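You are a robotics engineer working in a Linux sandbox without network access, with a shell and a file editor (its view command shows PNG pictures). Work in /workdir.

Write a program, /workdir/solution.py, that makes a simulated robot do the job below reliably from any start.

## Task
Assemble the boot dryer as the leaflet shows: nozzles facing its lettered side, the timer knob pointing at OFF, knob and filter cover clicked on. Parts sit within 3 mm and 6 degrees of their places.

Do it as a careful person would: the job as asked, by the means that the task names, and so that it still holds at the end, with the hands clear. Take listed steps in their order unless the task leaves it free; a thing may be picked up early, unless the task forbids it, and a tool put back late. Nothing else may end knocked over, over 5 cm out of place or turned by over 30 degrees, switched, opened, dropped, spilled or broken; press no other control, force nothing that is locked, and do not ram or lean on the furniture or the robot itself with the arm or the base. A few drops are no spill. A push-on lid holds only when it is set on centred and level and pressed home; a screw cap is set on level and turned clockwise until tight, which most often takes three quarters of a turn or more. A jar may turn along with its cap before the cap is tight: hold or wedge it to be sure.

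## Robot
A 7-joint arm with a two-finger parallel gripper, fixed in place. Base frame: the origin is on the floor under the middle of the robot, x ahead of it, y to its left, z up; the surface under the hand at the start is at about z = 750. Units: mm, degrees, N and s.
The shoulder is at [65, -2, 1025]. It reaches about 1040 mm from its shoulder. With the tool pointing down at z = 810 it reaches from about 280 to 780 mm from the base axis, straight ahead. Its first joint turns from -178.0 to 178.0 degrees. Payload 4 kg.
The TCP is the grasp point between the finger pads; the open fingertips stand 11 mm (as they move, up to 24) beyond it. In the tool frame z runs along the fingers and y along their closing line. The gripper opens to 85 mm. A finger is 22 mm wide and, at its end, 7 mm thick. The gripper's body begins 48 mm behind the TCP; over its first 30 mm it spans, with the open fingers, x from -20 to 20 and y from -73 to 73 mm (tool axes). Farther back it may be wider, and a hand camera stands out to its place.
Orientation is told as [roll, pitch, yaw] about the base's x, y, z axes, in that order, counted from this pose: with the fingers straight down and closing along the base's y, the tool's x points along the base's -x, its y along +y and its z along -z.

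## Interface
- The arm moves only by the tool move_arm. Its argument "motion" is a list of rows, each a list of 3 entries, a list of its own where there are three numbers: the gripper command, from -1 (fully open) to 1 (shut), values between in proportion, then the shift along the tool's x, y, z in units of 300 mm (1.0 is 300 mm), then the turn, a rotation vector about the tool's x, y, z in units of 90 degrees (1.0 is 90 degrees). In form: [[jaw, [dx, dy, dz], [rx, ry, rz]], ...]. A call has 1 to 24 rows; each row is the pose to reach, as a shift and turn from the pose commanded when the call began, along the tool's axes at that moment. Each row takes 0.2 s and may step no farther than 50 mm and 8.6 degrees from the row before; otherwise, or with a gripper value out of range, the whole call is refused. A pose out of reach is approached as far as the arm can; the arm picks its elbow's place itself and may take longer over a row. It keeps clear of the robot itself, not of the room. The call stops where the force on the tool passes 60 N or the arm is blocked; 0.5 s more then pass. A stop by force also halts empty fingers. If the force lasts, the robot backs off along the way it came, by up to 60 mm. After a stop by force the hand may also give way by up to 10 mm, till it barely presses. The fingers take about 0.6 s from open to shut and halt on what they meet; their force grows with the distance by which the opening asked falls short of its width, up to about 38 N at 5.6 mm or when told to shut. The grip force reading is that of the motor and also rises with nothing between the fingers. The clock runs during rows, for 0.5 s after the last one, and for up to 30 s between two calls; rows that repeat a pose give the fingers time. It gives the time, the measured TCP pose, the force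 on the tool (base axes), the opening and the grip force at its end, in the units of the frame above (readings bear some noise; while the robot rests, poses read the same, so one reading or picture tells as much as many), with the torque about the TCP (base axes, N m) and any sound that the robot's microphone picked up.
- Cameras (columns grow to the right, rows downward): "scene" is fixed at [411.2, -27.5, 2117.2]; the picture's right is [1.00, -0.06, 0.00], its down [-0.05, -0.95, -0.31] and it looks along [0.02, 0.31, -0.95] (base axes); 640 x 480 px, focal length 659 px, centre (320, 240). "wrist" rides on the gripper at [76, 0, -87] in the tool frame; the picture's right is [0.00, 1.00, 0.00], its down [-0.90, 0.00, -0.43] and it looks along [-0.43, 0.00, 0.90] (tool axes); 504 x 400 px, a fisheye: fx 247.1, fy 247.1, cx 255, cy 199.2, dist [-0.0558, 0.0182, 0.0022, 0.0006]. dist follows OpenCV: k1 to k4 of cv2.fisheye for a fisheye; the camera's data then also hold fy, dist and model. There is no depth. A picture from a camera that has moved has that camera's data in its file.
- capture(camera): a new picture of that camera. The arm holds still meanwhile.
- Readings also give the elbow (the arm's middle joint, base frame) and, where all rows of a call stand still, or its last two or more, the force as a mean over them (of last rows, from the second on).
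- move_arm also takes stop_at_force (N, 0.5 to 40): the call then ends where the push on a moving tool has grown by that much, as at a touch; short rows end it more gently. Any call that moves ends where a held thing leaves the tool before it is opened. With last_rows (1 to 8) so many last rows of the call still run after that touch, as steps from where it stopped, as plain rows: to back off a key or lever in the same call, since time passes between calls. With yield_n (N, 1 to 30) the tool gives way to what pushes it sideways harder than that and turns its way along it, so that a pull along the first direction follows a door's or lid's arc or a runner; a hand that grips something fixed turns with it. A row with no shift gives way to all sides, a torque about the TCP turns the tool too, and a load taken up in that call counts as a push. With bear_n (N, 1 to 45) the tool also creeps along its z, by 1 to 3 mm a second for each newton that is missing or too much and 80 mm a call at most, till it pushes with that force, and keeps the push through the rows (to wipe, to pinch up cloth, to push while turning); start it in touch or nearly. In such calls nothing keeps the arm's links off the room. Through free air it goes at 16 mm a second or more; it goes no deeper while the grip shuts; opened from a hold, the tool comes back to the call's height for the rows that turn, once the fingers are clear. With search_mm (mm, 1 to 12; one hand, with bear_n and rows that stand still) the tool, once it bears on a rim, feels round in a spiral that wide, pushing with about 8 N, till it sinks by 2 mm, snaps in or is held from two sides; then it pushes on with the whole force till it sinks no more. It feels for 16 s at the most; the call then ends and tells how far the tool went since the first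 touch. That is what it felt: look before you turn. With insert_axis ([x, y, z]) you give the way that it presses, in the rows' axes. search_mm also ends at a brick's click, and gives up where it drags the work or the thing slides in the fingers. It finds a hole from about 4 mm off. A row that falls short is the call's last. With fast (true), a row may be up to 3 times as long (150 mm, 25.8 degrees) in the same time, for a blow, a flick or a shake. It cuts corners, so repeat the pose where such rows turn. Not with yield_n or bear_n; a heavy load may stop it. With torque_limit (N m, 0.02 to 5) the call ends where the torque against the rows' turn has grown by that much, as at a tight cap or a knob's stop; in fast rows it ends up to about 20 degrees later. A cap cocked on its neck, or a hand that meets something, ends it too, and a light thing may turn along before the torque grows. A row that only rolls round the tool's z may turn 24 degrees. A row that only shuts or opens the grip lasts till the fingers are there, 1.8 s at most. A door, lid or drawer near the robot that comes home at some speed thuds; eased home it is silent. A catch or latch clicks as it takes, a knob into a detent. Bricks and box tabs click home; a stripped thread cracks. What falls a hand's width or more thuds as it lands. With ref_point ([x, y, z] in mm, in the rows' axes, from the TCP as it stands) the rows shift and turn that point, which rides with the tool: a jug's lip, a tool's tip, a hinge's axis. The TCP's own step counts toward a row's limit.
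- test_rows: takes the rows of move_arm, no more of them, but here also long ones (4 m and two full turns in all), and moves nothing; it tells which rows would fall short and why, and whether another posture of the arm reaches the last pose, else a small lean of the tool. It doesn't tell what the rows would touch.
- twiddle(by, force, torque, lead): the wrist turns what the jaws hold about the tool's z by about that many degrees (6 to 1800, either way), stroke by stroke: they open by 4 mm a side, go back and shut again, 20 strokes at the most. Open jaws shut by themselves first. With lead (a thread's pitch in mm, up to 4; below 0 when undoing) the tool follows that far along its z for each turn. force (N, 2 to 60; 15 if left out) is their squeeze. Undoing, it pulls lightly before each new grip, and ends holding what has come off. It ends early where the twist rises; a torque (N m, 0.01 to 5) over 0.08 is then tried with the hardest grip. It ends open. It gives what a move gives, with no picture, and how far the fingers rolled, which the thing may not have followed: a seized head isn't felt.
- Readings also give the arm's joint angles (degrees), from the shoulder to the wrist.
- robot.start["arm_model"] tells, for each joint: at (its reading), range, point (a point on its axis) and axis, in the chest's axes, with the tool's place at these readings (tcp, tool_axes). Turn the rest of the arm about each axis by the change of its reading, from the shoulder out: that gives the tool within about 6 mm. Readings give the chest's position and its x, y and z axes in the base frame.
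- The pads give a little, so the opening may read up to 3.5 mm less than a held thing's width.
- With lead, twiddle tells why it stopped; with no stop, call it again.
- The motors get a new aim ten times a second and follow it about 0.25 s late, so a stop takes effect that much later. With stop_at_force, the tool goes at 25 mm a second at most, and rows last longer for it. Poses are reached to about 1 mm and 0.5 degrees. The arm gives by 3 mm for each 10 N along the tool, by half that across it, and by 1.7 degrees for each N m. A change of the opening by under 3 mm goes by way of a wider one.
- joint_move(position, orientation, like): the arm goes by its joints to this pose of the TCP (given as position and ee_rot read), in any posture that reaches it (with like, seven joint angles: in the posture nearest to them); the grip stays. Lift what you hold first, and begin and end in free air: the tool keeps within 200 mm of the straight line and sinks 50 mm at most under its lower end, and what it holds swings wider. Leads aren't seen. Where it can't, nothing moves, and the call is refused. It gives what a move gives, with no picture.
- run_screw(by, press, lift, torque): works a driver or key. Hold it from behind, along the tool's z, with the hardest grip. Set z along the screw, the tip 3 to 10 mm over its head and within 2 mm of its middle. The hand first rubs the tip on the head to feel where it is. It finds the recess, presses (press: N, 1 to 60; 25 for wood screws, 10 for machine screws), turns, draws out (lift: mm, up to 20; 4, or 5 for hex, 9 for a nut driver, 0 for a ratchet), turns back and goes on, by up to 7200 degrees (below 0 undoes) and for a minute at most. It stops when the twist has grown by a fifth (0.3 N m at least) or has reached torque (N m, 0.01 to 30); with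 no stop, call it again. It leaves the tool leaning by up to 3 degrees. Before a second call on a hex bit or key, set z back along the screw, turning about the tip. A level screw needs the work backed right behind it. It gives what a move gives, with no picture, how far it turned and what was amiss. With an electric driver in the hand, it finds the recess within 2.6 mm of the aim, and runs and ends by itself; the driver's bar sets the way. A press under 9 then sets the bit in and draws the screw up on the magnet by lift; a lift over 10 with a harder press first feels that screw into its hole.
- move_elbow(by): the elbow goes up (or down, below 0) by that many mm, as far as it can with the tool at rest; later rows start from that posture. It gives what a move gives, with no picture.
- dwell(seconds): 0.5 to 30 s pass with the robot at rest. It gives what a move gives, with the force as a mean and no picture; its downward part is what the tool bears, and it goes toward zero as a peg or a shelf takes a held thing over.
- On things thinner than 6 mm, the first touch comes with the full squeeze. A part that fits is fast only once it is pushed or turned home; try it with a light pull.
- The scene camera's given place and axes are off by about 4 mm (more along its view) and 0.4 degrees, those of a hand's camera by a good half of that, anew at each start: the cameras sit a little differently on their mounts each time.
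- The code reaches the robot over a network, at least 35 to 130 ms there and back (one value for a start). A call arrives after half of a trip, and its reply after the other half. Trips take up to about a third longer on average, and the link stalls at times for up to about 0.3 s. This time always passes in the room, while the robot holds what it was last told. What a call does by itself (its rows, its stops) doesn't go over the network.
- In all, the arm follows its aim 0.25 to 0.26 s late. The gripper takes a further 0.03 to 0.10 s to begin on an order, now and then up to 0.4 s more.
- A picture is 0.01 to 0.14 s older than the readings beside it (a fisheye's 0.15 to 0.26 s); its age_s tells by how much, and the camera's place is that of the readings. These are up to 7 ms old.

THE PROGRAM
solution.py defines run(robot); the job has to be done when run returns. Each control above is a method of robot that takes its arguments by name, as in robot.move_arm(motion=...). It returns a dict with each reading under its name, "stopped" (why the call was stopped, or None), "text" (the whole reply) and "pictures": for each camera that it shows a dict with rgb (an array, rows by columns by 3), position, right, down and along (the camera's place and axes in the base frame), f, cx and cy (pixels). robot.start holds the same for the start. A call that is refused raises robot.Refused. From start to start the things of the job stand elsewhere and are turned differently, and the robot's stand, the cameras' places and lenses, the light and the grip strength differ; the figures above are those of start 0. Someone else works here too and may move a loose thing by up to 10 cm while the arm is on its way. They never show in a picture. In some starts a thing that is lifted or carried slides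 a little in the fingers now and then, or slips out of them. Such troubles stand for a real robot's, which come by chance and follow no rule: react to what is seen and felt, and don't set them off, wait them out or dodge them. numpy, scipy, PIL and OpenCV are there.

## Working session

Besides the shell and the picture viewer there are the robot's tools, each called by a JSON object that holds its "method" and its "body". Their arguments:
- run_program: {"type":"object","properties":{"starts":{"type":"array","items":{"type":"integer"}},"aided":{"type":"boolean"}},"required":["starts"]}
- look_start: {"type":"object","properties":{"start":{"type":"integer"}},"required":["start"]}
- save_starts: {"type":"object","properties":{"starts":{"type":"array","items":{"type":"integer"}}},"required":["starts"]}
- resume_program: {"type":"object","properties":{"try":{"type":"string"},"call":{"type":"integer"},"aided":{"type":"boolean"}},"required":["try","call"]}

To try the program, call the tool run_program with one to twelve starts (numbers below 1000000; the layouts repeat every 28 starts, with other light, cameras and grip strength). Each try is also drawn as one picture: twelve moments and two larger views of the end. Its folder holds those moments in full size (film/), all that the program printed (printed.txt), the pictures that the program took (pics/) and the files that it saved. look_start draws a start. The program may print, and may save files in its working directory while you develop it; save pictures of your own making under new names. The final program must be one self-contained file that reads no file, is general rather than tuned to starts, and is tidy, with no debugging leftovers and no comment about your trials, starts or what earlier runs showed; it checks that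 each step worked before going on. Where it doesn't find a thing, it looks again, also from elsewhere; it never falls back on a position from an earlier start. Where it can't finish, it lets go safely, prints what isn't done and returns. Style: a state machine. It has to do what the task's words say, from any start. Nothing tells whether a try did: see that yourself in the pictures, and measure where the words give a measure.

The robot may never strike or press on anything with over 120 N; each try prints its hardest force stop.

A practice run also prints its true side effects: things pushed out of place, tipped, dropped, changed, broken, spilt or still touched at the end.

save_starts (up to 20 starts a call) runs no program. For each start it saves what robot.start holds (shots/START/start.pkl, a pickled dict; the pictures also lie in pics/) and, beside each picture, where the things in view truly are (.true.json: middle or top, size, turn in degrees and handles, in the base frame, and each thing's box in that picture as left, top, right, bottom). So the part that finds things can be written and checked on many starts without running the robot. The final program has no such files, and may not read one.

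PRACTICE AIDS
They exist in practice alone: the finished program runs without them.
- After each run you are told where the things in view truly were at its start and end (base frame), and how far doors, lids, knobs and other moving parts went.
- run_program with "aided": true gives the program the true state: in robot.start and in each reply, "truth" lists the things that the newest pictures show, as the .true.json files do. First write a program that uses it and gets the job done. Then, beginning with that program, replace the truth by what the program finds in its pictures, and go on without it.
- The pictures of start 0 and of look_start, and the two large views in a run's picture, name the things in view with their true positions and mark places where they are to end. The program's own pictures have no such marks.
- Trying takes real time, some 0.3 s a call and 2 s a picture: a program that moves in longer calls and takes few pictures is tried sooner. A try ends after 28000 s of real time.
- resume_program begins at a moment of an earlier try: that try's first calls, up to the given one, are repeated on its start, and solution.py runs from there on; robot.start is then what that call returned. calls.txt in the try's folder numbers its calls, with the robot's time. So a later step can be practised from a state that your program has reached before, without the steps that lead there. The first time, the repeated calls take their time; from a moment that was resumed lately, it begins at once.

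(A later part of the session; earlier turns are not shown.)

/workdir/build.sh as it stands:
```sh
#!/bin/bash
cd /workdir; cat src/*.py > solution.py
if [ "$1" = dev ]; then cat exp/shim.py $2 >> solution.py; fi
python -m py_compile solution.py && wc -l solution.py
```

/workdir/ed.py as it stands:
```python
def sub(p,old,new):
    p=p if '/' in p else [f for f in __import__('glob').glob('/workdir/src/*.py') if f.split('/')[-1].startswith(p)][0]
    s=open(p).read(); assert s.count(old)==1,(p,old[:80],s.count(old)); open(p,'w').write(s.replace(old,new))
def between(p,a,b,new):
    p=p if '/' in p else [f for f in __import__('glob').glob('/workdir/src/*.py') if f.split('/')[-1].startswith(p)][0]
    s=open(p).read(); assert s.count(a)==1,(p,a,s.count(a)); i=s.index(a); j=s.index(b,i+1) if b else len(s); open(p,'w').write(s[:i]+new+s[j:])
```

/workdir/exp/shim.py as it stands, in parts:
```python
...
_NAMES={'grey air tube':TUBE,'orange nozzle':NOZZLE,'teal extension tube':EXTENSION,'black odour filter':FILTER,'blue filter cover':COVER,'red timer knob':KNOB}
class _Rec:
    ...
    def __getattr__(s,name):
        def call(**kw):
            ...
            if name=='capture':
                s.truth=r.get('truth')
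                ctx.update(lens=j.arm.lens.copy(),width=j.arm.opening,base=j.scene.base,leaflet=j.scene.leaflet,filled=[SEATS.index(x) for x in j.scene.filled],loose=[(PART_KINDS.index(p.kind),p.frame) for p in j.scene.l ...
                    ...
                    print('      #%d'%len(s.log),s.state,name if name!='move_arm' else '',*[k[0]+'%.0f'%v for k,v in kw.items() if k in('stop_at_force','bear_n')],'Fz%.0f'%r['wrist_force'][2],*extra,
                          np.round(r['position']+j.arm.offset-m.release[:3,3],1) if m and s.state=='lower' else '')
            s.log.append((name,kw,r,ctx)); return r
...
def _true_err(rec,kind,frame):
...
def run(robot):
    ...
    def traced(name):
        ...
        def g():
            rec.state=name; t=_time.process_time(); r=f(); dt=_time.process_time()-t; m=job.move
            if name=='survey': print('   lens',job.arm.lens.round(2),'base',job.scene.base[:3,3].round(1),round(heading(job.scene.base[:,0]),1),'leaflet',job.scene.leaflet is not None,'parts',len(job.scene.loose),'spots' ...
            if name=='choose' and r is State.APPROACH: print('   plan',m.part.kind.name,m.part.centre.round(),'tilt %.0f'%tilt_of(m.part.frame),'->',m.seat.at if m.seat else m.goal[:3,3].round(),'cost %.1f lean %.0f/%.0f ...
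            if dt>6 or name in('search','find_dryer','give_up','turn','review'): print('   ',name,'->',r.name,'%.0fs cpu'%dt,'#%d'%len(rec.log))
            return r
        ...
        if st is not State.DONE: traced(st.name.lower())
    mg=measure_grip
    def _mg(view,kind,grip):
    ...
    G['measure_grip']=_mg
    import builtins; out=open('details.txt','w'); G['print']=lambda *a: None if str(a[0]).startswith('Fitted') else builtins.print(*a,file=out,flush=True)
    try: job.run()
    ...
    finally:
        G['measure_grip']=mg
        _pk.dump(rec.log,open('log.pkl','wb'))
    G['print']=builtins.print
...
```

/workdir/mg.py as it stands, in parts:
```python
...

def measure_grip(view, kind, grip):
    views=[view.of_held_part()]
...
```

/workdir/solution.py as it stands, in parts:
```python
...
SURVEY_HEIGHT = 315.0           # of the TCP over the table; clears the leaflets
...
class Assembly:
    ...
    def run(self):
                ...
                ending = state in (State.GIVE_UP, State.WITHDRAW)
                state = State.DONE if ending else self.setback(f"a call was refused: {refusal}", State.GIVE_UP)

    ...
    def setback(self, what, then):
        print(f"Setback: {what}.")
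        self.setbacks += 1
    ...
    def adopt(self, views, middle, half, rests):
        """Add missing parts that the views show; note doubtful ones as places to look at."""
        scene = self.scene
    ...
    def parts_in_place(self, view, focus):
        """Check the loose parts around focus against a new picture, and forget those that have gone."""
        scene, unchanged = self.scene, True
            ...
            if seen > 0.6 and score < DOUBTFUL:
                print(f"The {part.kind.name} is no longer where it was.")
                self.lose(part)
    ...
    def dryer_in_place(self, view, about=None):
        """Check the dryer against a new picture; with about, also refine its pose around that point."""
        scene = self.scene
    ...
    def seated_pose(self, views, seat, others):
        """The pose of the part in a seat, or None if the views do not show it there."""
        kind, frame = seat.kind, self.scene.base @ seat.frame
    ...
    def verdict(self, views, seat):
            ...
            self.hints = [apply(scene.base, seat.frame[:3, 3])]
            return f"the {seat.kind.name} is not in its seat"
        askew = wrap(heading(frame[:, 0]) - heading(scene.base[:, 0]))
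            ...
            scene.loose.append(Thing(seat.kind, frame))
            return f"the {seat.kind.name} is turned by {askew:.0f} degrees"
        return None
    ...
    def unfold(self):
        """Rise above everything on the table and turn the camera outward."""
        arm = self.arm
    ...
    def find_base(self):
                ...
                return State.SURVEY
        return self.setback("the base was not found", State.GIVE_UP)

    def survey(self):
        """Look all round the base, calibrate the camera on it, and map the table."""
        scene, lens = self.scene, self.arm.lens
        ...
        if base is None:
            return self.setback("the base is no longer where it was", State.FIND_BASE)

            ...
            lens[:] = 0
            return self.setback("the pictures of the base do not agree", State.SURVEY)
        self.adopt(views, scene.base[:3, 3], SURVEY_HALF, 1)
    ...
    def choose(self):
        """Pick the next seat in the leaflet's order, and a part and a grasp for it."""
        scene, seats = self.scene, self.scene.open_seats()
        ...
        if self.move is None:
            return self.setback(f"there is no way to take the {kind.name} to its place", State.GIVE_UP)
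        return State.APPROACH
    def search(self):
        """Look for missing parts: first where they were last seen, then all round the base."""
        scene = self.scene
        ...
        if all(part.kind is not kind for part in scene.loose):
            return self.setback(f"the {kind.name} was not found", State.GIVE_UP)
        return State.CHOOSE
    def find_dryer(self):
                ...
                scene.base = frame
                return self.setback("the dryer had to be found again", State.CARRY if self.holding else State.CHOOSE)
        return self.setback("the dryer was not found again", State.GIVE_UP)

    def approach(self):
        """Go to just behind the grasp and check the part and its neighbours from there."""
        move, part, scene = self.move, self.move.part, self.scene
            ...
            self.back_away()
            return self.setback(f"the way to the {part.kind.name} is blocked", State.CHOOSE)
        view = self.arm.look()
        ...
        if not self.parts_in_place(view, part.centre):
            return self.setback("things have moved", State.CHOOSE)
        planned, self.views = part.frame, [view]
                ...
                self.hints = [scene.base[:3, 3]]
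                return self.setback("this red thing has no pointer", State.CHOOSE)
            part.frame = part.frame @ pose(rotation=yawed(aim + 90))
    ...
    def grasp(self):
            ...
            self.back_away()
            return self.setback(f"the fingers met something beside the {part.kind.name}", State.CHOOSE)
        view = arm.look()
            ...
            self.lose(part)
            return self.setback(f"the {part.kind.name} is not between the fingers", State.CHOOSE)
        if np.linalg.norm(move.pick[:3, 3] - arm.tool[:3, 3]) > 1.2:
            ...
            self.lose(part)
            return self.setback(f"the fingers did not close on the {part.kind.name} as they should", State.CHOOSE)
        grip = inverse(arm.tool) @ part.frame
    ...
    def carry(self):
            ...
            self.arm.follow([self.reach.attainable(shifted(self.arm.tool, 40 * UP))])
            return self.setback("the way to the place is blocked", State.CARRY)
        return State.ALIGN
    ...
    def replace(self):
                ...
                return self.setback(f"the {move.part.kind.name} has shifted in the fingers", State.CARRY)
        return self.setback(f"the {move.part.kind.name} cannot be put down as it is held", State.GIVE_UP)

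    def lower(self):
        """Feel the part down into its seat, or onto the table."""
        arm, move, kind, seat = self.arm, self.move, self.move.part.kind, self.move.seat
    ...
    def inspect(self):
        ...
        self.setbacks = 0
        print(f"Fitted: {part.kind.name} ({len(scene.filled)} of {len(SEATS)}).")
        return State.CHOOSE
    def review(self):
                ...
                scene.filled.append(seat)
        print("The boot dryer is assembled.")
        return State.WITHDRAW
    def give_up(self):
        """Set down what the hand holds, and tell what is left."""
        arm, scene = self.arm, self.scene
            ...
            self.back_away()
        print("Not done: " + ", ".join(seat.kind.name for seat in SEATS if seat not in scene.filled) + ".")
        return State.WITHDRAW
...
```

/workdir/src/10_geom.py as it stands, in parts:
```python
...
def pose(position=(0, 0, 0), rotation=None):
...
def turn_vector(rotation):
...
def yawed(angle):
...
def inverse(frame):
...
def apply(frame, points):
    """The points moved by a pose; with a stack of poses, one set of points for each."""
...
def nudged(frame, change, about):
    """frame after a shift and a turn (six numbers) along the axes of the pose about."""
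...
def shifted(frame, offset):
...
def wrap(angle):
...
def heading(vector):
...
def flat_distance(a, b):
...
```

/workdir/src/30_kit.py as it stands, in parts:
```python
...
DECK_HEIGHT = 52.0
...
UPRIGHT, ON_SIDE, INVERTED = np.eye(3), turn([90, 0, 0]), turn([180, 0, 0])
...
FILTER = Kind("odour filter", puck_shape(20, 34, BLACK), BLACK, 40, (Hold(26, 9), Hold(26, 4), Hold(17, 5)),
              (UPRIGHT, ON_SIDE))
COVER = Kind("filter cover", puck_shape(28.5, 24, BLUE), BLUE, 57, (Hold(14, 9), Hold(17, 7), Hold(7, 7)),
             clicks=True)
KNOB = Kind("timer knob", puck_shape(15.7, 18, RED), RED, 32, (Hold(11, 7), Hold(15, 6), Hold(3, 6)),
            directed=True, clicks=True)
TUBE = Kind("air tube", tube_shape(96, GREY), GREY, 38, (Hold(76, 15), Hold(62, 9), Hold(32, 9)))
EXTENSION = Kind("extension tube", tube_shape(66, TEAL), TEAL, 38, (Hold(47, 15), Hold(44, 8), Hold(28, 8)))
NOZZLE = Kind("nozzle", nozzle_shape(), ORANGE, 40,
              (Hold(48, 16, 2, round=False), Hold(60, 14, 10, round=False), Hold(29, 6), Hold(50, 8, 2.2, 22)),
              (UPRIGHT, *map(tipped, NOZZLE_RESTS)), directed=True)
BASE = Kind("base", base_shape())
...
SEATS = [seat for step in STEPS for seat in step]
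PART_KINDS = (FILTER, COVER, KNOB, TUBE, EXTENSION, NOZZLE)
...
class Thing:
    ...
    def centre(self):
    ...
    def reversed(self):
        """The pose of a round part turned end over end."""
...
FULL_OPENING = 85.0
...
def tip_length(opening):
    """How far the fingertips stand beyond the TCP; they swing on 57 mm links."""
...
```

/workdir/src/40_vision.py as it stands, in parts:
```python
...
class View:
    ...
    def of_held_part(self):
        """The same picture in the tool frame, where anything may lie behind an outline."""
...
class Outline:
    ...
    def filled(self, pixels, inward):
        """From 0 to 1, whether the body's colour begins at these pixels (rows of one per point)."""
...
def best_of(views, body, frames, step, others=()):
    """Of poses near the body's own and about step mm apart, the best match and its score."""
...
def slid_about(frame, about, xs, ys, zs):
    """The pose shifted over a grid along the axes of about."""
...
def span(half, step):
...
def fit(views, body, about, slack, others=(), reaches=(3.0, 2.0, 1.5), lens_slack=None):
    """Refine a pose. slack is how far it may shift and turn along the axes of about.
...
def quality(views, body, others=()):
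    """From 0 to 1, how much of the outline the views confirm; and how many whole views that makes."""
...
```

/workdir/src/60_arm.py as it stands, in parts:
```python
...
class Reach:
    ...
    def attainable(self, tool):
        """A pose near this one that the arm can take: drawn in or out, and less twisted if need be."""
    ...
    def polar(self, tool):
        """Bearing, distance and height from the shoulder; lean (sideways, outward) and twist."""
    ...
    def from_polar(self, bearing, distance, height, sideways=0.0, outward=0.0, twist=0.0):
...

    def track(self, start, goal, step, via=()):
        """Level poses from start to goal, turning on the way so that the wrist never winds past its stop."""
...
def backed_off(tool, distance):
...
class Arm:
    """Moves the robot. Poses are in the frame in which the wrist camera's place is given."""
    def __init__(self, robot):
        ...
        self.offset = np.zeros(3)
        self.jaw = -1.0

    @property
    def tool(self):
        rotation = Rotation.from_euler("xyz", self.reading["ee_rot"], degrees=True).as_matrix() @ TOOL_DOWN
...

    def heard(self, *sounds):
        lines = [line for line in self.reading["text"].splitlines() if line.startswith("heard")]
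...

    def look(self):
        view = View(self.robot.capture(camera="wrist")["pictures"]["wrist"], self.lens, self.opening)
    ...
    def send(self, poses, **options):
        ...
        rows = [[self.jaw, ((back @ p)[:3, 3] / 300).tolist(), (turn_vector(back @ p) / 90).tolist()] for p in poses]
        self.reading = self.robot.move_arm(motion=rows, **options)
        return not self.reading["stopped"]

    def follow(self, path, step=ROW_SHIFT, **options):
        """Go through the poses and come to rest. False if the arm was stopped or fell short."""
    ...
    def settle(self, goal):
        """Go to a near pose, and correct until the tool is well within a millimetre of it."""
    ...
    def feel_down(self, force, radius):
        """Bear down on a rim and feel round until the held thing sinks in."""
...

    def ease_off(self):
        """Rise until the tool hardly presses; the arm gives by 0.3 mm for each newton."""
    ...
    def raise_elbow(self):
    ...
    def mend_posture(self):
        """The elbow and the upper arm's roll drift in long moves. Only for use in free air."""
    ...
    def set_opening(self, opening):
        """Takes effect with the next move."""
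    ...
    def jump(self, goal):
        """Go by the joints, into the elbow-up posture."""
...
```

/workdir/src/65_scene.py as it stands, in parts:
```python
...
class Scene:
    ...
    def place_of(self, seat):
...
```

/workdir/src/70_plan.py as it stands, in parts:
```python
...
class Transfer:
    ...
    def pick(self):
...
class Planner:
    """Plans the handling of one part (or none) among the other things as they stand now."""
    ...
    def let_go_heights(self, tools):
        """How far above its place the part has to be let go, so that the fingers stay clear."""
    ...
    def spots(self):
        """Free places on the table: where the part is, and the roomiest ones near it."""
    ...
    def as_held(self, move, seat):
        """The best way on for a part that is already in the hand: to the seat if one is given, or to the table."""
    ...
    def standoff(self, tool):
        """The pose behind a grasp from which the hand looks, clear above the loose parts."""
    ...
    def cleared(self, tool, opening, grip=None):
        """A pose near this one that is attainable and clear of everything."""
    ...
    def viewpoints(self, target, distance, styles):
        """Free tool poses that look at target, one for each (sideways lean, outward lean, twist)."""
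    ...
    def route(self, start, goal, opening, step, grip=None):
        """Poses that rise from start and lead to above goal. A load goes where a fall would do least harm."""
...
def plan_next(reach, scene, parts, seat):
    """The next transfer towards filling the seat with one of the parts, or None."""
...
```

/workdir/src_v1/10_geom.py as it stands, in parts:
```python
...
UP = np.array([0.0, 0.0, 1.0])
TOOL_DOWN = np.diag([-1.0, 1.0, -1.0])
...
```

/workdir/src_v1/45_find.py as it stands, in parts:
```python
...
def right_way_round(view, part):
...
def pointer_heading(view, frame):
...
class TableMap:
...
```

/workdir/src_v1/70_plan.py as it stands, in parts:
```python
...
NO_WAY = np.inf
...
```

```bash
cd /workdir
python - <<'EOF'
from ed import *
between('45','def measure_grip',None,'''class GripGauge:
    """Tells how a part sits in the fingers, by comparison with a picture taken just after the grasp."""

    def __init__(self, view, kind, grip):
        self.kind = kind
        self.pads = pose((0, 0, tip_length(kind.width) - 12))
        self.first_score, apparent = self.match([view.of_held_part()], grip)
        self.bias = inverse(apparent) @ grip

    def match(self, views, start):
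        frame = fit(views, (self.kind.shape, start), self.pads, [3, 0.4, 3, 0.7, 1.5, 1.5 * (self.kind is NOZZLE)])
        return quality(views, (self.kind.shape, frame))[0], frame

    def alike(self, grip, other):
        change, leeway = inverse(grip) @ other, 3.0 if self.kind is NOZZLE else 2.0
        return np.linalg.norm(change[:3, 3]) < leeway and np.linalg.norm(turn_vector(change)) < 1.7 * leeway

    def confirms(self, view, grip):
        score, frame = self.match([view.of_held_part()], grip @ inverse(self.bias))
        return score > max(0.4, 0.65 * self.first_score) and self.alike(grip, frame @ self.bias)

    def measure(self, views, grip):
        """The grip that the views show; the part may have slid and swung between the pads."""
        views, shape, ticks = [view.of_held_part() for view in views], self.kind.shape, span(6, 1.2)
        starts = [nudged(grip, [x, 0, z, 0, angle, 0], self.pads)
                  for x, z, angle in itertools.product((-6, 6), (-6, 6, 18), span(24, 3))]
        rough = sorted((best_of(views, (shape, start), slid_about(start, self.pads, ticks, [0], ticks), 1.2)
                        for start in starts), key=lambda match: -match[1])
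        doubt = 0.001 if shape.radius > 35 else 0.005      # per degree; a squat part's outline hardly shows a tilt
        score, frame = max((self.match(views, frame) for frame, _ in rough[:12]),
                           key=lambda match: match[0] - doubt * np.linalg.norm(turn_vector(match[1] @ inverse(grip))))
        near_score, near_frame = self.match(views, grip @ inverse(self.bias))
        found = (frame if score > near_score + 0.06 else near_frame) @ self.bias
        return grip if self.alike(grip, found) else found


''')
sub('60','''        self.jaw = -1.0

''','''        self.jaw = -1.0
        self.clicked = False

''')
between('60','    def heard(self','    def look(self','')
sub('60','''        self.reading = self.robot.move_arm(motion=rows, **options)
''','''        self.reading = self.robot.move_arm(motion=rows, **options)
        sounds = "".join(line for line in self.reading["text"].splitlines() if line.startswith("heard"))
        self.clicked |= "snap" in sounds or "click" in sounds
''')
sub('60','''    def track(self''','''    def arc(self, start, goal):
        """Poses on a way round the shoulder."""
        return [self.attainable(self.from_polar(*values)) for values in np.linspace(self.polar(start), self.polar(goal), 9)[1:]]

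    def track(self''')
sub('60','''    def ease_off(self):''','''    def push_down(self, distance, force, step=1.0):
        self.follow([shifted(self.tool, -distance * UP)], step, stop_at_force=max(force - max(self.push, 0), 2))

    def ease_off(self):''')
EOF
python - <<'EOF'
from lib import *
print([ (k.name, round(k.shape.radius,1)) for k in PART_KINDS])
EOF
cat > src/80_job.py <<'EOF'
# ----------------------------------------------------------------------------
# The job, as a state machine. Each state is a method that returns the next state.
# ----------------------------------------------------------------------------

TABLE_HEIGHT = 750.0
SURVEY_HALF = 520.0
CONVINCING, DOUBTFUL = 0.48, 0.27
AIM_TOLERANCE = 3.0
FREE_STEP, LOADED_STEP = 40.0, 20.0     # per row
MOST_SETBACKS = 20                      # for one seat
TRIES_PER_GRASP = 3


class State(Enum):
    UNFOLD = auto()
    FIND_BASE = auto()
    SURVEY = auto()
    CHOOSE = auto()
    SEARCH = auto()
    FIND_DRYER = auto()
    APPROACH = auto()
    GRASP = auto()
    CARRY = auto()
    ALIGN = auto()
    REPLAN = auto()
    LOWER = auto()
    TURN = auto()
    PRESS = auto()
    RELEASE = auto()
    INSPECT = auto()
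    REVIEW = auto()
    GIVE_UP = auto()
    WITHDRAW = auto()
    DONE = auto()


class Assembly:
    def __init__(self, robot):
        self.arm, self.scene = Arm(robot), Scene()
        self.reach = self.arm.reach
        self.move = None        # the transfer in progress
        self.gauge = None       # only while a part is in the hand
        self.views = []         # of the part that is about to be grasped
        self.hints = []         # places to look at for missing parts
        self.misses = 0         # failed tries to seat the part with this grasp
        self.setbacks = 0
        self.reviews = 0

    def run(self):
        state = State.UNFOLD
        while state is not State.DONE:
            try:
                state = getattr(self, state.name.lower())()
            except self.arm.robot.Refused as refusal:
                ending = state in (State.GIVE_UP, State.WITHDRAW)
                state = State.DONE if ending else self.setback(f"a call was refused: {refusal}", State.GIVE_UP)

    def setback(self, what, then):
        print(f"Setback: {what}.")
        self.setbacks += 1
        return then if self.setbacks <= MOST_SETBACKS else State.GIVE_UP

    # ---- moving ------------------------------------------------------------

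    @property
    def holding(self):
        return self.gauge is not None

    def planner(self):
        return Planner(self.reach, self.scene, self.move.part if self.holding else None)

    def travel(self, goal):
        arm = self.arm
        if self.holding:
            step, opening, grip = LOADED_STEP, self.move.part.kind.width, self.move.grip
        else:
            step, opening, grip = FREE_STEP, FULL_OPENING * (1 - arm.jaw) / 2, None
        if not arm.follow(self.planner().route(arm.tool, goal, opening, step, grip), step + 5):
            return False
        arm.raise_elbow() if self.holding else arm.mend_posture()
        return arm.follow([goal], step)

    def back_away(self):
        self.arm.follow([self.reach.attainable(backed_off(self.arm.tool, WITHDRAWAL))], LOADED_STEP)

    def rise(self, height):
        self.arm.follow([self.reach.attainable(shifted(self.arm.tool, height * UP))], LOADED_STEP)

    def let_go(self):
        self.arm.ease_off()
        self.arm.grip(self.move.part.kind.width + 12)
        self.gauge = None
        self.back_away()

    def still_holding(self):
        return self.arm.opening > self.move.part.kind.width - 8

    def dropped(self):
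        part, arm = self.move.part, self.arm
        self.gauge = None
        self.lose(part, apply(arm.tool @ self.move.grip, part.kind.shape.centre))
        arm.grip(FULL_OPENING)
        self.back_away()
        return self.setback(f"the {part.kind.name} slipped out of the fingers", State.CHOOSE)

    # ---- looking -----------------------------------------------------------

    def look_at(self, target, distance, styles):
        views = []
        if not self.holding:
            self.arm.set_opening(FULL_OPENING)
        for tool in self.planner().viewpoints(target, distance, styles):
            if self.travel(tool):
                views.append(self.arm.look())
        return views

    def look_from_above(self, *polar):
        arm, goal = self.arm, self.reach.attainable(self.reach.from_polar(*polar))
        raised = self.reach.attainable(shifted(arm.tool, max(goal[2, 3] - arm.tool[2, 3], 0) * UP))
        if not arm.follow([raised, *self.reach.arc(raised, goal)]):
            arm.jump(goal)
        arm.mend_posture()
        return arm.look()

    def adopt(self, views, middle, half, fallen):
        """Add missing parts that the views show; note doubtful ones as places to look at."""
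        scene = self.scene
        for kind in (NOZZLE, COVER, EXTENSION, TUBE, FILTER, KNOB):
            if scene.missing(kind) <= 0:
                continue
            found = find_parts(views, kind, kind.rests if fallen else [UPRIGHT], middle, half, scene.floor,
                               scene.bodies(), 12)
            for score, part in sorted(found, key=lambda f: flat_distance(f[1].centre, middle) / 2000 - f[0]):
                if scene.missing(kind) > 0 and score > DOUBTFUL and scene.has_room_for(part):
                    if score > CONVINCING:
                        scene.add(part)
                    else:
                        self.hints.append(part.centre)

    def lose(self, part, *places):
        self.scene.loose.remove(part)
        self.hints += [*places, part.centre]

    def held_bodies(self, view):
        return [(self.move.part.kind.shape, view.tool @ self.move.grip)] if self.holding else []

    def parts_in_place(self, view, focus):
        """Check the loose parts around focus against a new picture, and forget those that have gone."""
        scene, unchanged = self.scene, True
        for part in [part for part in scene.loose if flat_distance(part.centre, focus) < 190]:
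            frame, score, seen = refit([view], part, scene.bodies(part))
            if seen > 0.6 and score < DOUBTFUL:
                print(f"The {part.kind.name} is no longer where it was.")
                self.lose(part)
                unchanged = False
        return unchanged

    def dryer_in_place(self, view, about=None):
        """Check the dryer against a new picture; with about, also refine its pose around that point."""
        scene = self.scene
        others = scene.bodies(self.move.part if self.holding else None)[1:] + self.held_bodies(view)
        pivot = scene.base if about is None else pose(about)
        frame = fit([view], scene.dryer, pivot, [3, 3, 0, 0, 0, 1], others)
        score, seen = quality([view], (scene.dryer[0], frame), others)
        if about is not None and score > CONVINCING and seen > 0.4:
            self.relocate_dryer(frame)
        return score > DOUBTFUL or seen < 0.4

    def relocate_dryer(self, frame):
        if self.move and self.move.seat:
            self.move.goal = frame @ inverse(self.scene.base) @ self.move.goal
        self.scene.base = frame

    def seated_pose(self, views, seat):
        """The pose of the part in a seat, or None if the views do not show it there."""
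        kind, frame, others = seat.kind, self.scene.place_of(seat), self.scene.bodies()
        if kind is NOZZLE:
            frame = scan(views, kind.shape, turned_about(frame, frame[:3, 3], span(40, 5)), 0, 2, others)[0]
        frame = fit(views, (kind.shape, frame), frame, [0.6, 0.6, 0.6, 0.3, 0.3, 5 * (kind is NOZZLE)], others)
        score, seen = quality(views, (kind.shape, frame), others)
        if score < DOUBTFUL and seen > 0.5:
            return None
        aims = [pointer_heading(view, frame) for view in views] if kind is KNOB else []
        aims = [wrap(aim + 90) for aim in aims if aim is not None]
        return frame @ pose(rotation=yawed(np.median(aims))) if aims else frame

    def fault_at(self, views, seat):
        """What is wrong with the part in a seat, or None. A part that points the wrong way counts as loose."""
        scene = self.scene
        frame = self.seated_pose(views, seat)
        if frame is None:
            self.hints = [scene.place_of(seat)[:3, 3]]
            return f"the {seat.kind.name} is not in its seat"
        askew = wrap(heading(frame[:, 0]) - heading(scene.base[:, 0]))
        if seat.kind.directed and abs(askew) > AIM_TOLERANCE:
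            scene.add(Thing(seat.kind, frame))
            return f"the {seat.kind.name} is turned by {askew:.0f} degrees"
        return None

    # ---- states: finding things --------------------------------------------

    def unfold(self):
        """Rise above everything on the table and turn the camera outward."""
        arm = self.arm
        arm.look()
        arm.follow([shifted(arm.tool, max(TABLE_HEIGHT + SURVEY_HEIGHT + 60 - arm.tool[2, 3], 0) * UP)])
        bearing = self.reach.polar(arm.tool)[0]
        for distance in (450, 400, 500):
            if arm.jump(self.reach.from_polar(bearing, distance, TABLE_HEIGHT + SURVEY_HEIGHT + 50, 0, 30)):
                break
        return State.FIND_BASE

    def find_base(self):
        bearing = self.reach.polar(self.arm.tool)[0]
        for outward, change in itertools.product((30, 45), (0, 35, -35, -70, 70, 105, -105)):
            view = self.look_from_above(np.clip(bearing + change, -165, 165), 450, TABLE_HEIGHT + SURVEY_HEIGHT + 30,
                                        0, outward)
            self.scene.base = find_base([view], TABLE_HEIGHT)
            if self.scene.base is not None:
                return State.SURVEY
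        return self.setback("the base was not found", State.GIVE_UP)

    def survey(self):
        """Look all round the base, calibrate the camera on it, and map the table."""
        scene, lens = self.scene, self.arm.lens
        bearing, distance = self.reach.polar(scene.base @ pose(rotation=TOOL_DOWN))[:2]
        aside, height = np.degrees(220 / distance), scene.floor + SURVEY_HEIGHT
        views = [self.look_from_above(bearing + side * aside, reach, height, 0, outward, twist)
                 for side, reach, outward, twist in (
                     (0, distance - 80, 15, 100), (1, distance - 120, 25, 0), (1.2, 330, 15, 0), (-1.2, 330, 15, 0),
                     (-1, distance - 120, 25, 0), (0, distance - 80, 15, -100), (0, distance - 150, 25, 0))]
        base = find_base(views[-1:], scene.floor)
        if base is None:
            return self.setback("the base is no longer where it was", State.FIND_BASE)

        def calibrate(frame, pictures):
            return fit(pictures, (BASE.shape, frame), frame, [20, 20, 10, 0, 0, 10], reaches=(5, 3, 2, 1.5, 1.5),
                       lens_slack=[3, 3, 3, 0.4, 0.4, 0.4, 0.5])

        scene.base = calibrate(base, views)
        scene.leaflet = find_leaflet([views[k] for k in (0, 1, 4, 5)], scene.base)
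        scene.base = calibrate(scene.base, views + self.look_at(
            apply(scene.base, (0, 0, DECK_HEIGHT)), 230, ((0, 30, 0), (20, 10, 120), (-20, 10, -120))))
        if quality(views, scene.dryer)[0] < 0.6:
            lens[:] = 0
            return self.setback("the pictures of the base do not agree", State.SURVEY)
        fixed = scene.bodies()
        self.adopt(views, scene.base[:3, 3], SURVEY_HALF, False)
        scene.map_table(TableMap(views, scene.base[:3, 3], SURVEY_HALF, scene.floor, fixed))
        return State.CHOOSE

    def search(self):
        """Look for missing parts: first where they were last seen, then all round the base."""
        scene = self.scene
        around = [apply(scene.base, yawed(angle) @ (radius, 0, 0))
                  for radius in (230, 430) for angle in range(0, 360, 45)]
        if self.hints:
            around.sort(key=lambda place: flat_distance(place, self.hints[0]))
        visited = []
        while any(scene.missing(kind) > 0 for kind in PART_KINDS) and (self.hints or around):
            target = np.r_[(self.hints or around).pop(0)[:2], scene.floor]
            if 200 < flat_distance(target, self.reach.shoulder) < 1000 and all(flat_distance(target, v) > 50 for v in visited):
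                visited.append(target)
                views = self.look_at(target, 320, ((0, 25, 0), (15, 10, 100), (-15, 10, -100)))
                if views:
                    if not self.dryer_in_place(views[0]):
                        return State.FIND_DRYER
                    self.parts_in_place(views[0], target)
                    self.adopt(views, target, 260, True)
        self.hints = []
        kind = scene.open_seats()[0].kind
        if all(part.kind is not kind for part in scene.loose):
            return self.setback(f"the {kind.name} was not found", State.GIVE_UP)
        return State.CHOOSE

    def find_dryer(self):
        scene = self.scene
        for distance, styles in ((380, ((0, 25, 0), (0, 15, 100))), (450, ((0, 35, 0), (0, 15, -100)))):
            views = self.look_at(apply(scene.base, (0, 0, DECK_HEIGHT)), distance, styles)
            frame = find_dryer(views, scene.dryer, [body for view in views for body in self.held_bodies(view)])
            if frame is not None:
                self.relocate_dryer(frame)
                return self.setback("the dryer had to be found again", State.REPLAN if self.holding else State.CHOOSE)
        return self.setback("the dryer was not found again", State.GIVE_UP)

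    # ---- states: taking a part ---------------------------------------------

    def choose(self):
        """Pick the next seat in the leaflet's order, and a part and a grasp for it."""
        scene, seats = self.scene, self.scene.open_seats()
        if not seats:
            return State.REVIEW
        kind = seats[0].kind
        parts = [part for part in scene.loose if part.kind is kind]
        if not parts or self.hints and any(scene.missing(other) > 0 for other in PART_KINDS):
            return State.SEARCH

        def farthest_seat_from(point, sign):
            return max(seats, key=lambda seat: sign * flat_distance(scene.place_of(seat)[:3, 3], point))

        astray = [part for part in parts if scene.on_deck(part.centre) or not part.upright][:1]
        on_deck = astray and scene.on_deck(astray[0].centre)
        seat = farthest_seat_from(astray[0].centre, -1) if on_deck else farthest_seat_from(self.reach.shoulder, 1)
        self.move = plan_next(self.reach, scene, astray or parts, seat)
        if self.move is None:
            return self.setback(f"there is no way to take the {kind.name} to its place", State.GIVE_UP)
        return State.APPROACH

    def approach(self):
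        """Go to just behind the grasp and check the part and its neighbours from there."""
        move, part, scene = self.move, self.move.part, self.scene
        self.arm.set_opening(move.opening)
        if not self.travel(self.planner().standoff(move.pick)):
            self.back_away()
            return self.setback(f"the way to the {part.kind.name} is blocked", State.CHOOSE)
        view = self.arm.look()
        if not self.dryer_in_place(view):
            return State.FIND_DRYER
        if not self.parts_in_place(view, part.centre):
            return self.setback("things have moved", State.CHOOSE)
        planned, self.views = part.frame, [view]
        part.frame = refit(self.views, part, scene.bodies(part))[0]
        if part.kind in (KNOB, COVER):
            part.frame = right_way_round(view, part)
        if part.kind is KNOB and part.upright:
            aim = pointer_heading(view, part.frame)
            if aim is None:
                scene.set_aside(part)
                self.hints = [scene.base[:3, 3]]
                return self.setback("this red thing has no pointer", State.CHOOSE)
            part.frame = part.frame @ pose(rotation=yawed(aim + 90))
        change = inverse(planned) @ part.frame
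        if np.linalg.norm(change[:3, 3]) > 5 or np.linalg.norm(turn_vector(change)) > 5:
            return State.CHOOSE
        return State.GRASP

    def grasp(self):
        arm, move, part = self.arm, self.move, self.move.part
        if not arm.follow([move.pick], 10, stop_at_force=6):
            self.scene.note_obstacle(arm.tool, move.opening)
            self.back_away()
            return self.setback(f"the fingers met something beside the {part.kind.name}", State.CHOOSE)
        view = arm.look()
        others = self.scene.bodies(part)
        part.frame = refit(self.views + [view], part, others)[0]
        if quality([view], part.body, others)[0] < DOUBTFUL:
            self.back_away()
            self.lose(part)
            return self.setback(f"the {part.kind.name} is not between the fingers", State.CHOOSE)
        if np.linalg.norm(move.pick[:3, 3] - arm.tool[:3, 3]) > 1.2:
            arm.follow([move.pick], 3, stop_at_force=6)
        arm.grip(0)
        if abs(arm.opening - part.kind.width) > 5:
            arm.grip(move.opening)
            self.back_away()
            self.lose(part)
            return self.setback(f"the fingers did not close on the {part.kind.name} as they should", State.CHOOSE)
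        grip = inverse(arm.tool) @ part.frame
        grip[1, 3] = move.grip[1, 3]
        move.grip, self.gauge, self.misses, arm.clicked = grip, GripGauge(arm.look(), part.kind, grip), 0, False
        in_its_seat = move.seat and np.linalg.norm(part.frame[:3, 3] - move.goal[:3, 3]) < 3 and part.upright
        return State.TURN if in_its_seat else State.CARRY

    # ---- states: putting it in its place -----------------------------------

    def carry(self):
        arrived = self.travel(self.move.hover)
        if not self.still_holding():
            return self.dropped()
        if not arrived:
            self.rise(40)
            return self.setback("the way to the place is blocked", State.CARRY)
        return State.ALIGN

    def align(self):
        """Check the part in the hand and its place in one picture; measure a part that has slid."""
        arm, move, kind = self.arm, self.move, self.move.part.kind
        views, planned = [arm.look()], move.grip
        if self.misses or not self.gauge.confirms(views[0], planned):
            self.travel(self.planner().cleared(shifted(arm.tool, 45 * arm.tool[:3, 1] + 20 * UP), kind.width, planned))
            if not self.still_holding():
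                return self.dropped()
            views.append(arm.look())
            move.grip = self.gauge.measure(views, planned)
        if move.grip is not planned:
            return self.setback(f"the {kind.name} has slid in the fingers", State.REPLAN)
        aim = pointer_heading(views[-1].of_held_part(), planned) if kind is KNOB else None
        if aim is not None:
            move.grip = planned @ pose(rotation=yawed(aim + 90))
            if abs(wrap(aim + 90)) > 8:
                return self.setback("the knob has turned in the fingers", State.REPLAN)
        if move.seat and not self.dryer_in_place(views[0], move.goal[:3, 3]):
            return State.FIND_DRYER
        if len(views) > 1:
            self.travel(move.hover)
        return State.LOWER if self.still_holding() else self.dropped()

    def replan(self):
        """Find a way on for a part that the hand no longer holds as planned: to its seat, else to the table."""
        move, planner = self.move, self.planner()
        move.part.frame = self.arm.tool @ move.grip
        for seat in (move.seat if self.misses < TRIES_PER_GRASP else None, None):
            if (seat or planner.spots) and (new := planner.as_held(move, seat)).cost < NO_WAY:
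                self.move = new
                return State.CARRY
        return self.setback(f"the {move.part.kind.name} cannot be put down as it is held", State.GIVE_UP)

    def lower(self):
        """Feel the part down into its seat, or onto the table."""
        arm, move, kind, seat = self.arm, self.move, self.move.part.kind, self.move.seat
        fall = 0 if seat and kind.clicks else self.planner().let_go_heights(move.release[None])[0]
        arm.settle(shifted(move.release, max(seat.hover if seat else 5, fall) * UP))

        def remaining():
            return arm.tool[2, 3] - move.release[2, 3] - fall

        def caught():
            return seat and self.still_holding() and not arm.clicked and remaining() > 3 + 2 * kind.clicks

        if self.still_holding():
            arm.push_down(remaining() + 1.5, 5, 1.5)
        if caught():
            arm.push_down(remaining() + 1.5, 8)
        if caught():
            arm.feel_down(8, 5)
        if not self.still_holding():
            return self.dropped()
        if seat and kind.clicks:
            return State.PRESS if remaining() < 6 else self.missed()
        return State.RELEASE if not seat or remaining() < max(3, seat.depth - 8 - fall) else self.missed()

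    def missed(self):
        self.arm.follow([self.move.hover], 5, stop_at_force=20)
        if not self.still_holding():
            return self.dropped()
        self.misses += 1
        return self.setback(f"the {self.move.part.kind.name} did not go home",
                            State.ALIGN if self.misses < TRIES_PER_GRASP else State.REPLAN)

    def turn(self):
        """Turn a part that is already in its seat to where it should point."""
        move = self.move
        if move.part.kind.directed:
            angle = wrap(heading(move.goal[:, 0]) - heading(move.part.frame[:, 0]))
            steps = np.linspace(0, angle, int(abs(angle) / 3) + 2)[1:]
            self.arm.follow(turned_about(self.arm.tool, move.part.frame[:3, 3], steps), torque_limit=0.5)
        if move.part.kind.clicks:
            self.arm.push_down(6, 14)
        return State.RELEASE

    def press(self):
        """Press the cover or the knob on until it clicks."""
        for force in (14, 20, 26):
            if not self.arm.clicked:
                self.arm.push_down(0.3 * force + 1, force)
        if not self.still_holding():
            return self.dropped()
        return State.RELEASE if self.arm.clicked else self.missed()

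    def release(self):
        self.let_go()
        return State.INSPECT

    def inspect(self):
        move, part, scene = self.move, self.move.part, self.scene
        view = self.arm.look()
        if move.seat is None:
            part.frame = move.goal
            part.frame = refit([view], part, scene.bodies(part))[0]
            self.parts_in_place(view, part.centre)
            return self.setback(f"the {part.kind.name} had to be set down on the way", State.CHOOSE)
        scene.loose.remove(part)
        fault = self.fault_at([view], move.seat)
        if fault:
            return self.setback(fault, State.CHOOSE)
        scene.filled.append(move.seat)
        self.setbacks = 0
        print(f"Fitted: {part.kind.name} ({len(scene.filled)} of {len(SEATS)}).")
        return State.CHOOSE

    # ---- states: ending ----------------------------------------------------

    def review(self):
        """Look the finished dryer over from three sides."""
        scene = self.scene
        self.reviews += 1
        views = self.look_at(apply(scene.base, (0, 0, 130)), 280, ((0, 35, 0), (15, 15, 100), (-15, 15, -100)))
        if views and not self.dryer_in_place(views[0]):
            return State.FIND_DRYER
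        for seat in reversed(SEATS):
            if seat.kind in (NOZZLE, KNOB, COVER):
                scene.filled.remove(seat)
                fault = self.fault_at(views, seat)
                if fault:
                    return self.setback(fault, State.CHOOSE if self.reviews < 4 else State.GIVE_UP)
                scene.filled.append(seat)
        print("The boot dryer is assembled.")
        return State.WITHDRAW

    def give_up(self):
        """Set down what the hand holds, and tell what is left."""
        arm, scene = self.arm, self.scene
        if self.holding:
            for spot in self.planner().spots[:1]:
                self.travel(self.reach.attainable(pose((*spot[:2], scene.floor + 150), arm.tool[:3, :3])))
            arm.push_down(arm.tool[2, 3] - scene.floor, 4, 3)
            self.let_go()
        print("Not done: " + ", ".join(seat.kind.name for seat in SEATS if seat not in scene.filled) + ".")
        return State.WITHDRAW

    def withdraw(self):
        if self.scene.base is not None:
            bearing = heading(self.scene.base[:3, 3] - self.reach.shoulder)
            self.travel(self.reach.from_polar(bearing, 380, self.scene.floor + SURVEY_HEIGHT + 50, 0, 20))
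        return State.DONE


def run(robot):
    Assembly(robot).run()
EOF
python - <<'EOF'
from ed import *
sub('exp/shim.py',''','spots',len(job.scene.free_spots)''','')
between('exp/shim.py','    mg=measure_grip','    import builtins','''    _measure=GripGauge.measure
    def _mg(self,views,grip):
        g=_measure(self,views,grip); ch=g@inverse(grip); kind=self.kind
        print('      measure',(g[:3,3]-grip[:3,3]).round(1),turn_vector(ch).round(1),_true_err(rec,kind,views[-1].tool@g),'#%d'%(len(rec.log)-1)); return g
    GripGauge.measure=_mg
    if 'hook' in G: hook(rec,job)
''')
sub('exp/shim.py',"        G['measure_grip']=mg\n","        GripGauge.measure=_measure\n")
sub('exp/shim.py',"""            if dt>6 or""","""            if name=='align' and r is State.LOWER and rec.truth and job.holding:
                c=apply(rec.tool@m.grip,(0,-9.5,41.5) if m.part.kind is NOZZLE else (0,0,m.part.kind.shape.centre[2])); T=[t for t in rec.truth if _NAMES.get(t['name']) is m.part.kind]
                if T and min(np.linalg.norm(c-t['centre']) for t in T)>4.5: print('      UNSEEN SLIDE',_true_err(rec,m.part.kind,rec.tool@m.grip),'#%d'%len(rec.log))
            if dt>15 or""")
sub('exp/shim.py',"s.truth=r.get('truth')","s.truth=r.get('truth'); s.tool=j.arm.tool")
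sub('exp/shim.py',"s.state=='lower'","s.state in('lower','press')")
EOF
./build.sh dev
```

```text
[('odour filter', np.float64(26.2)), ('filter cover', np.float64(30.9)), ('timer knob', np.float64(18.1)), ('air tube', np.float64(51.4)), ('extension tube', np.float64(37.9)), ('nozzle', np.float64(48.6))]
2134 solution.py
```

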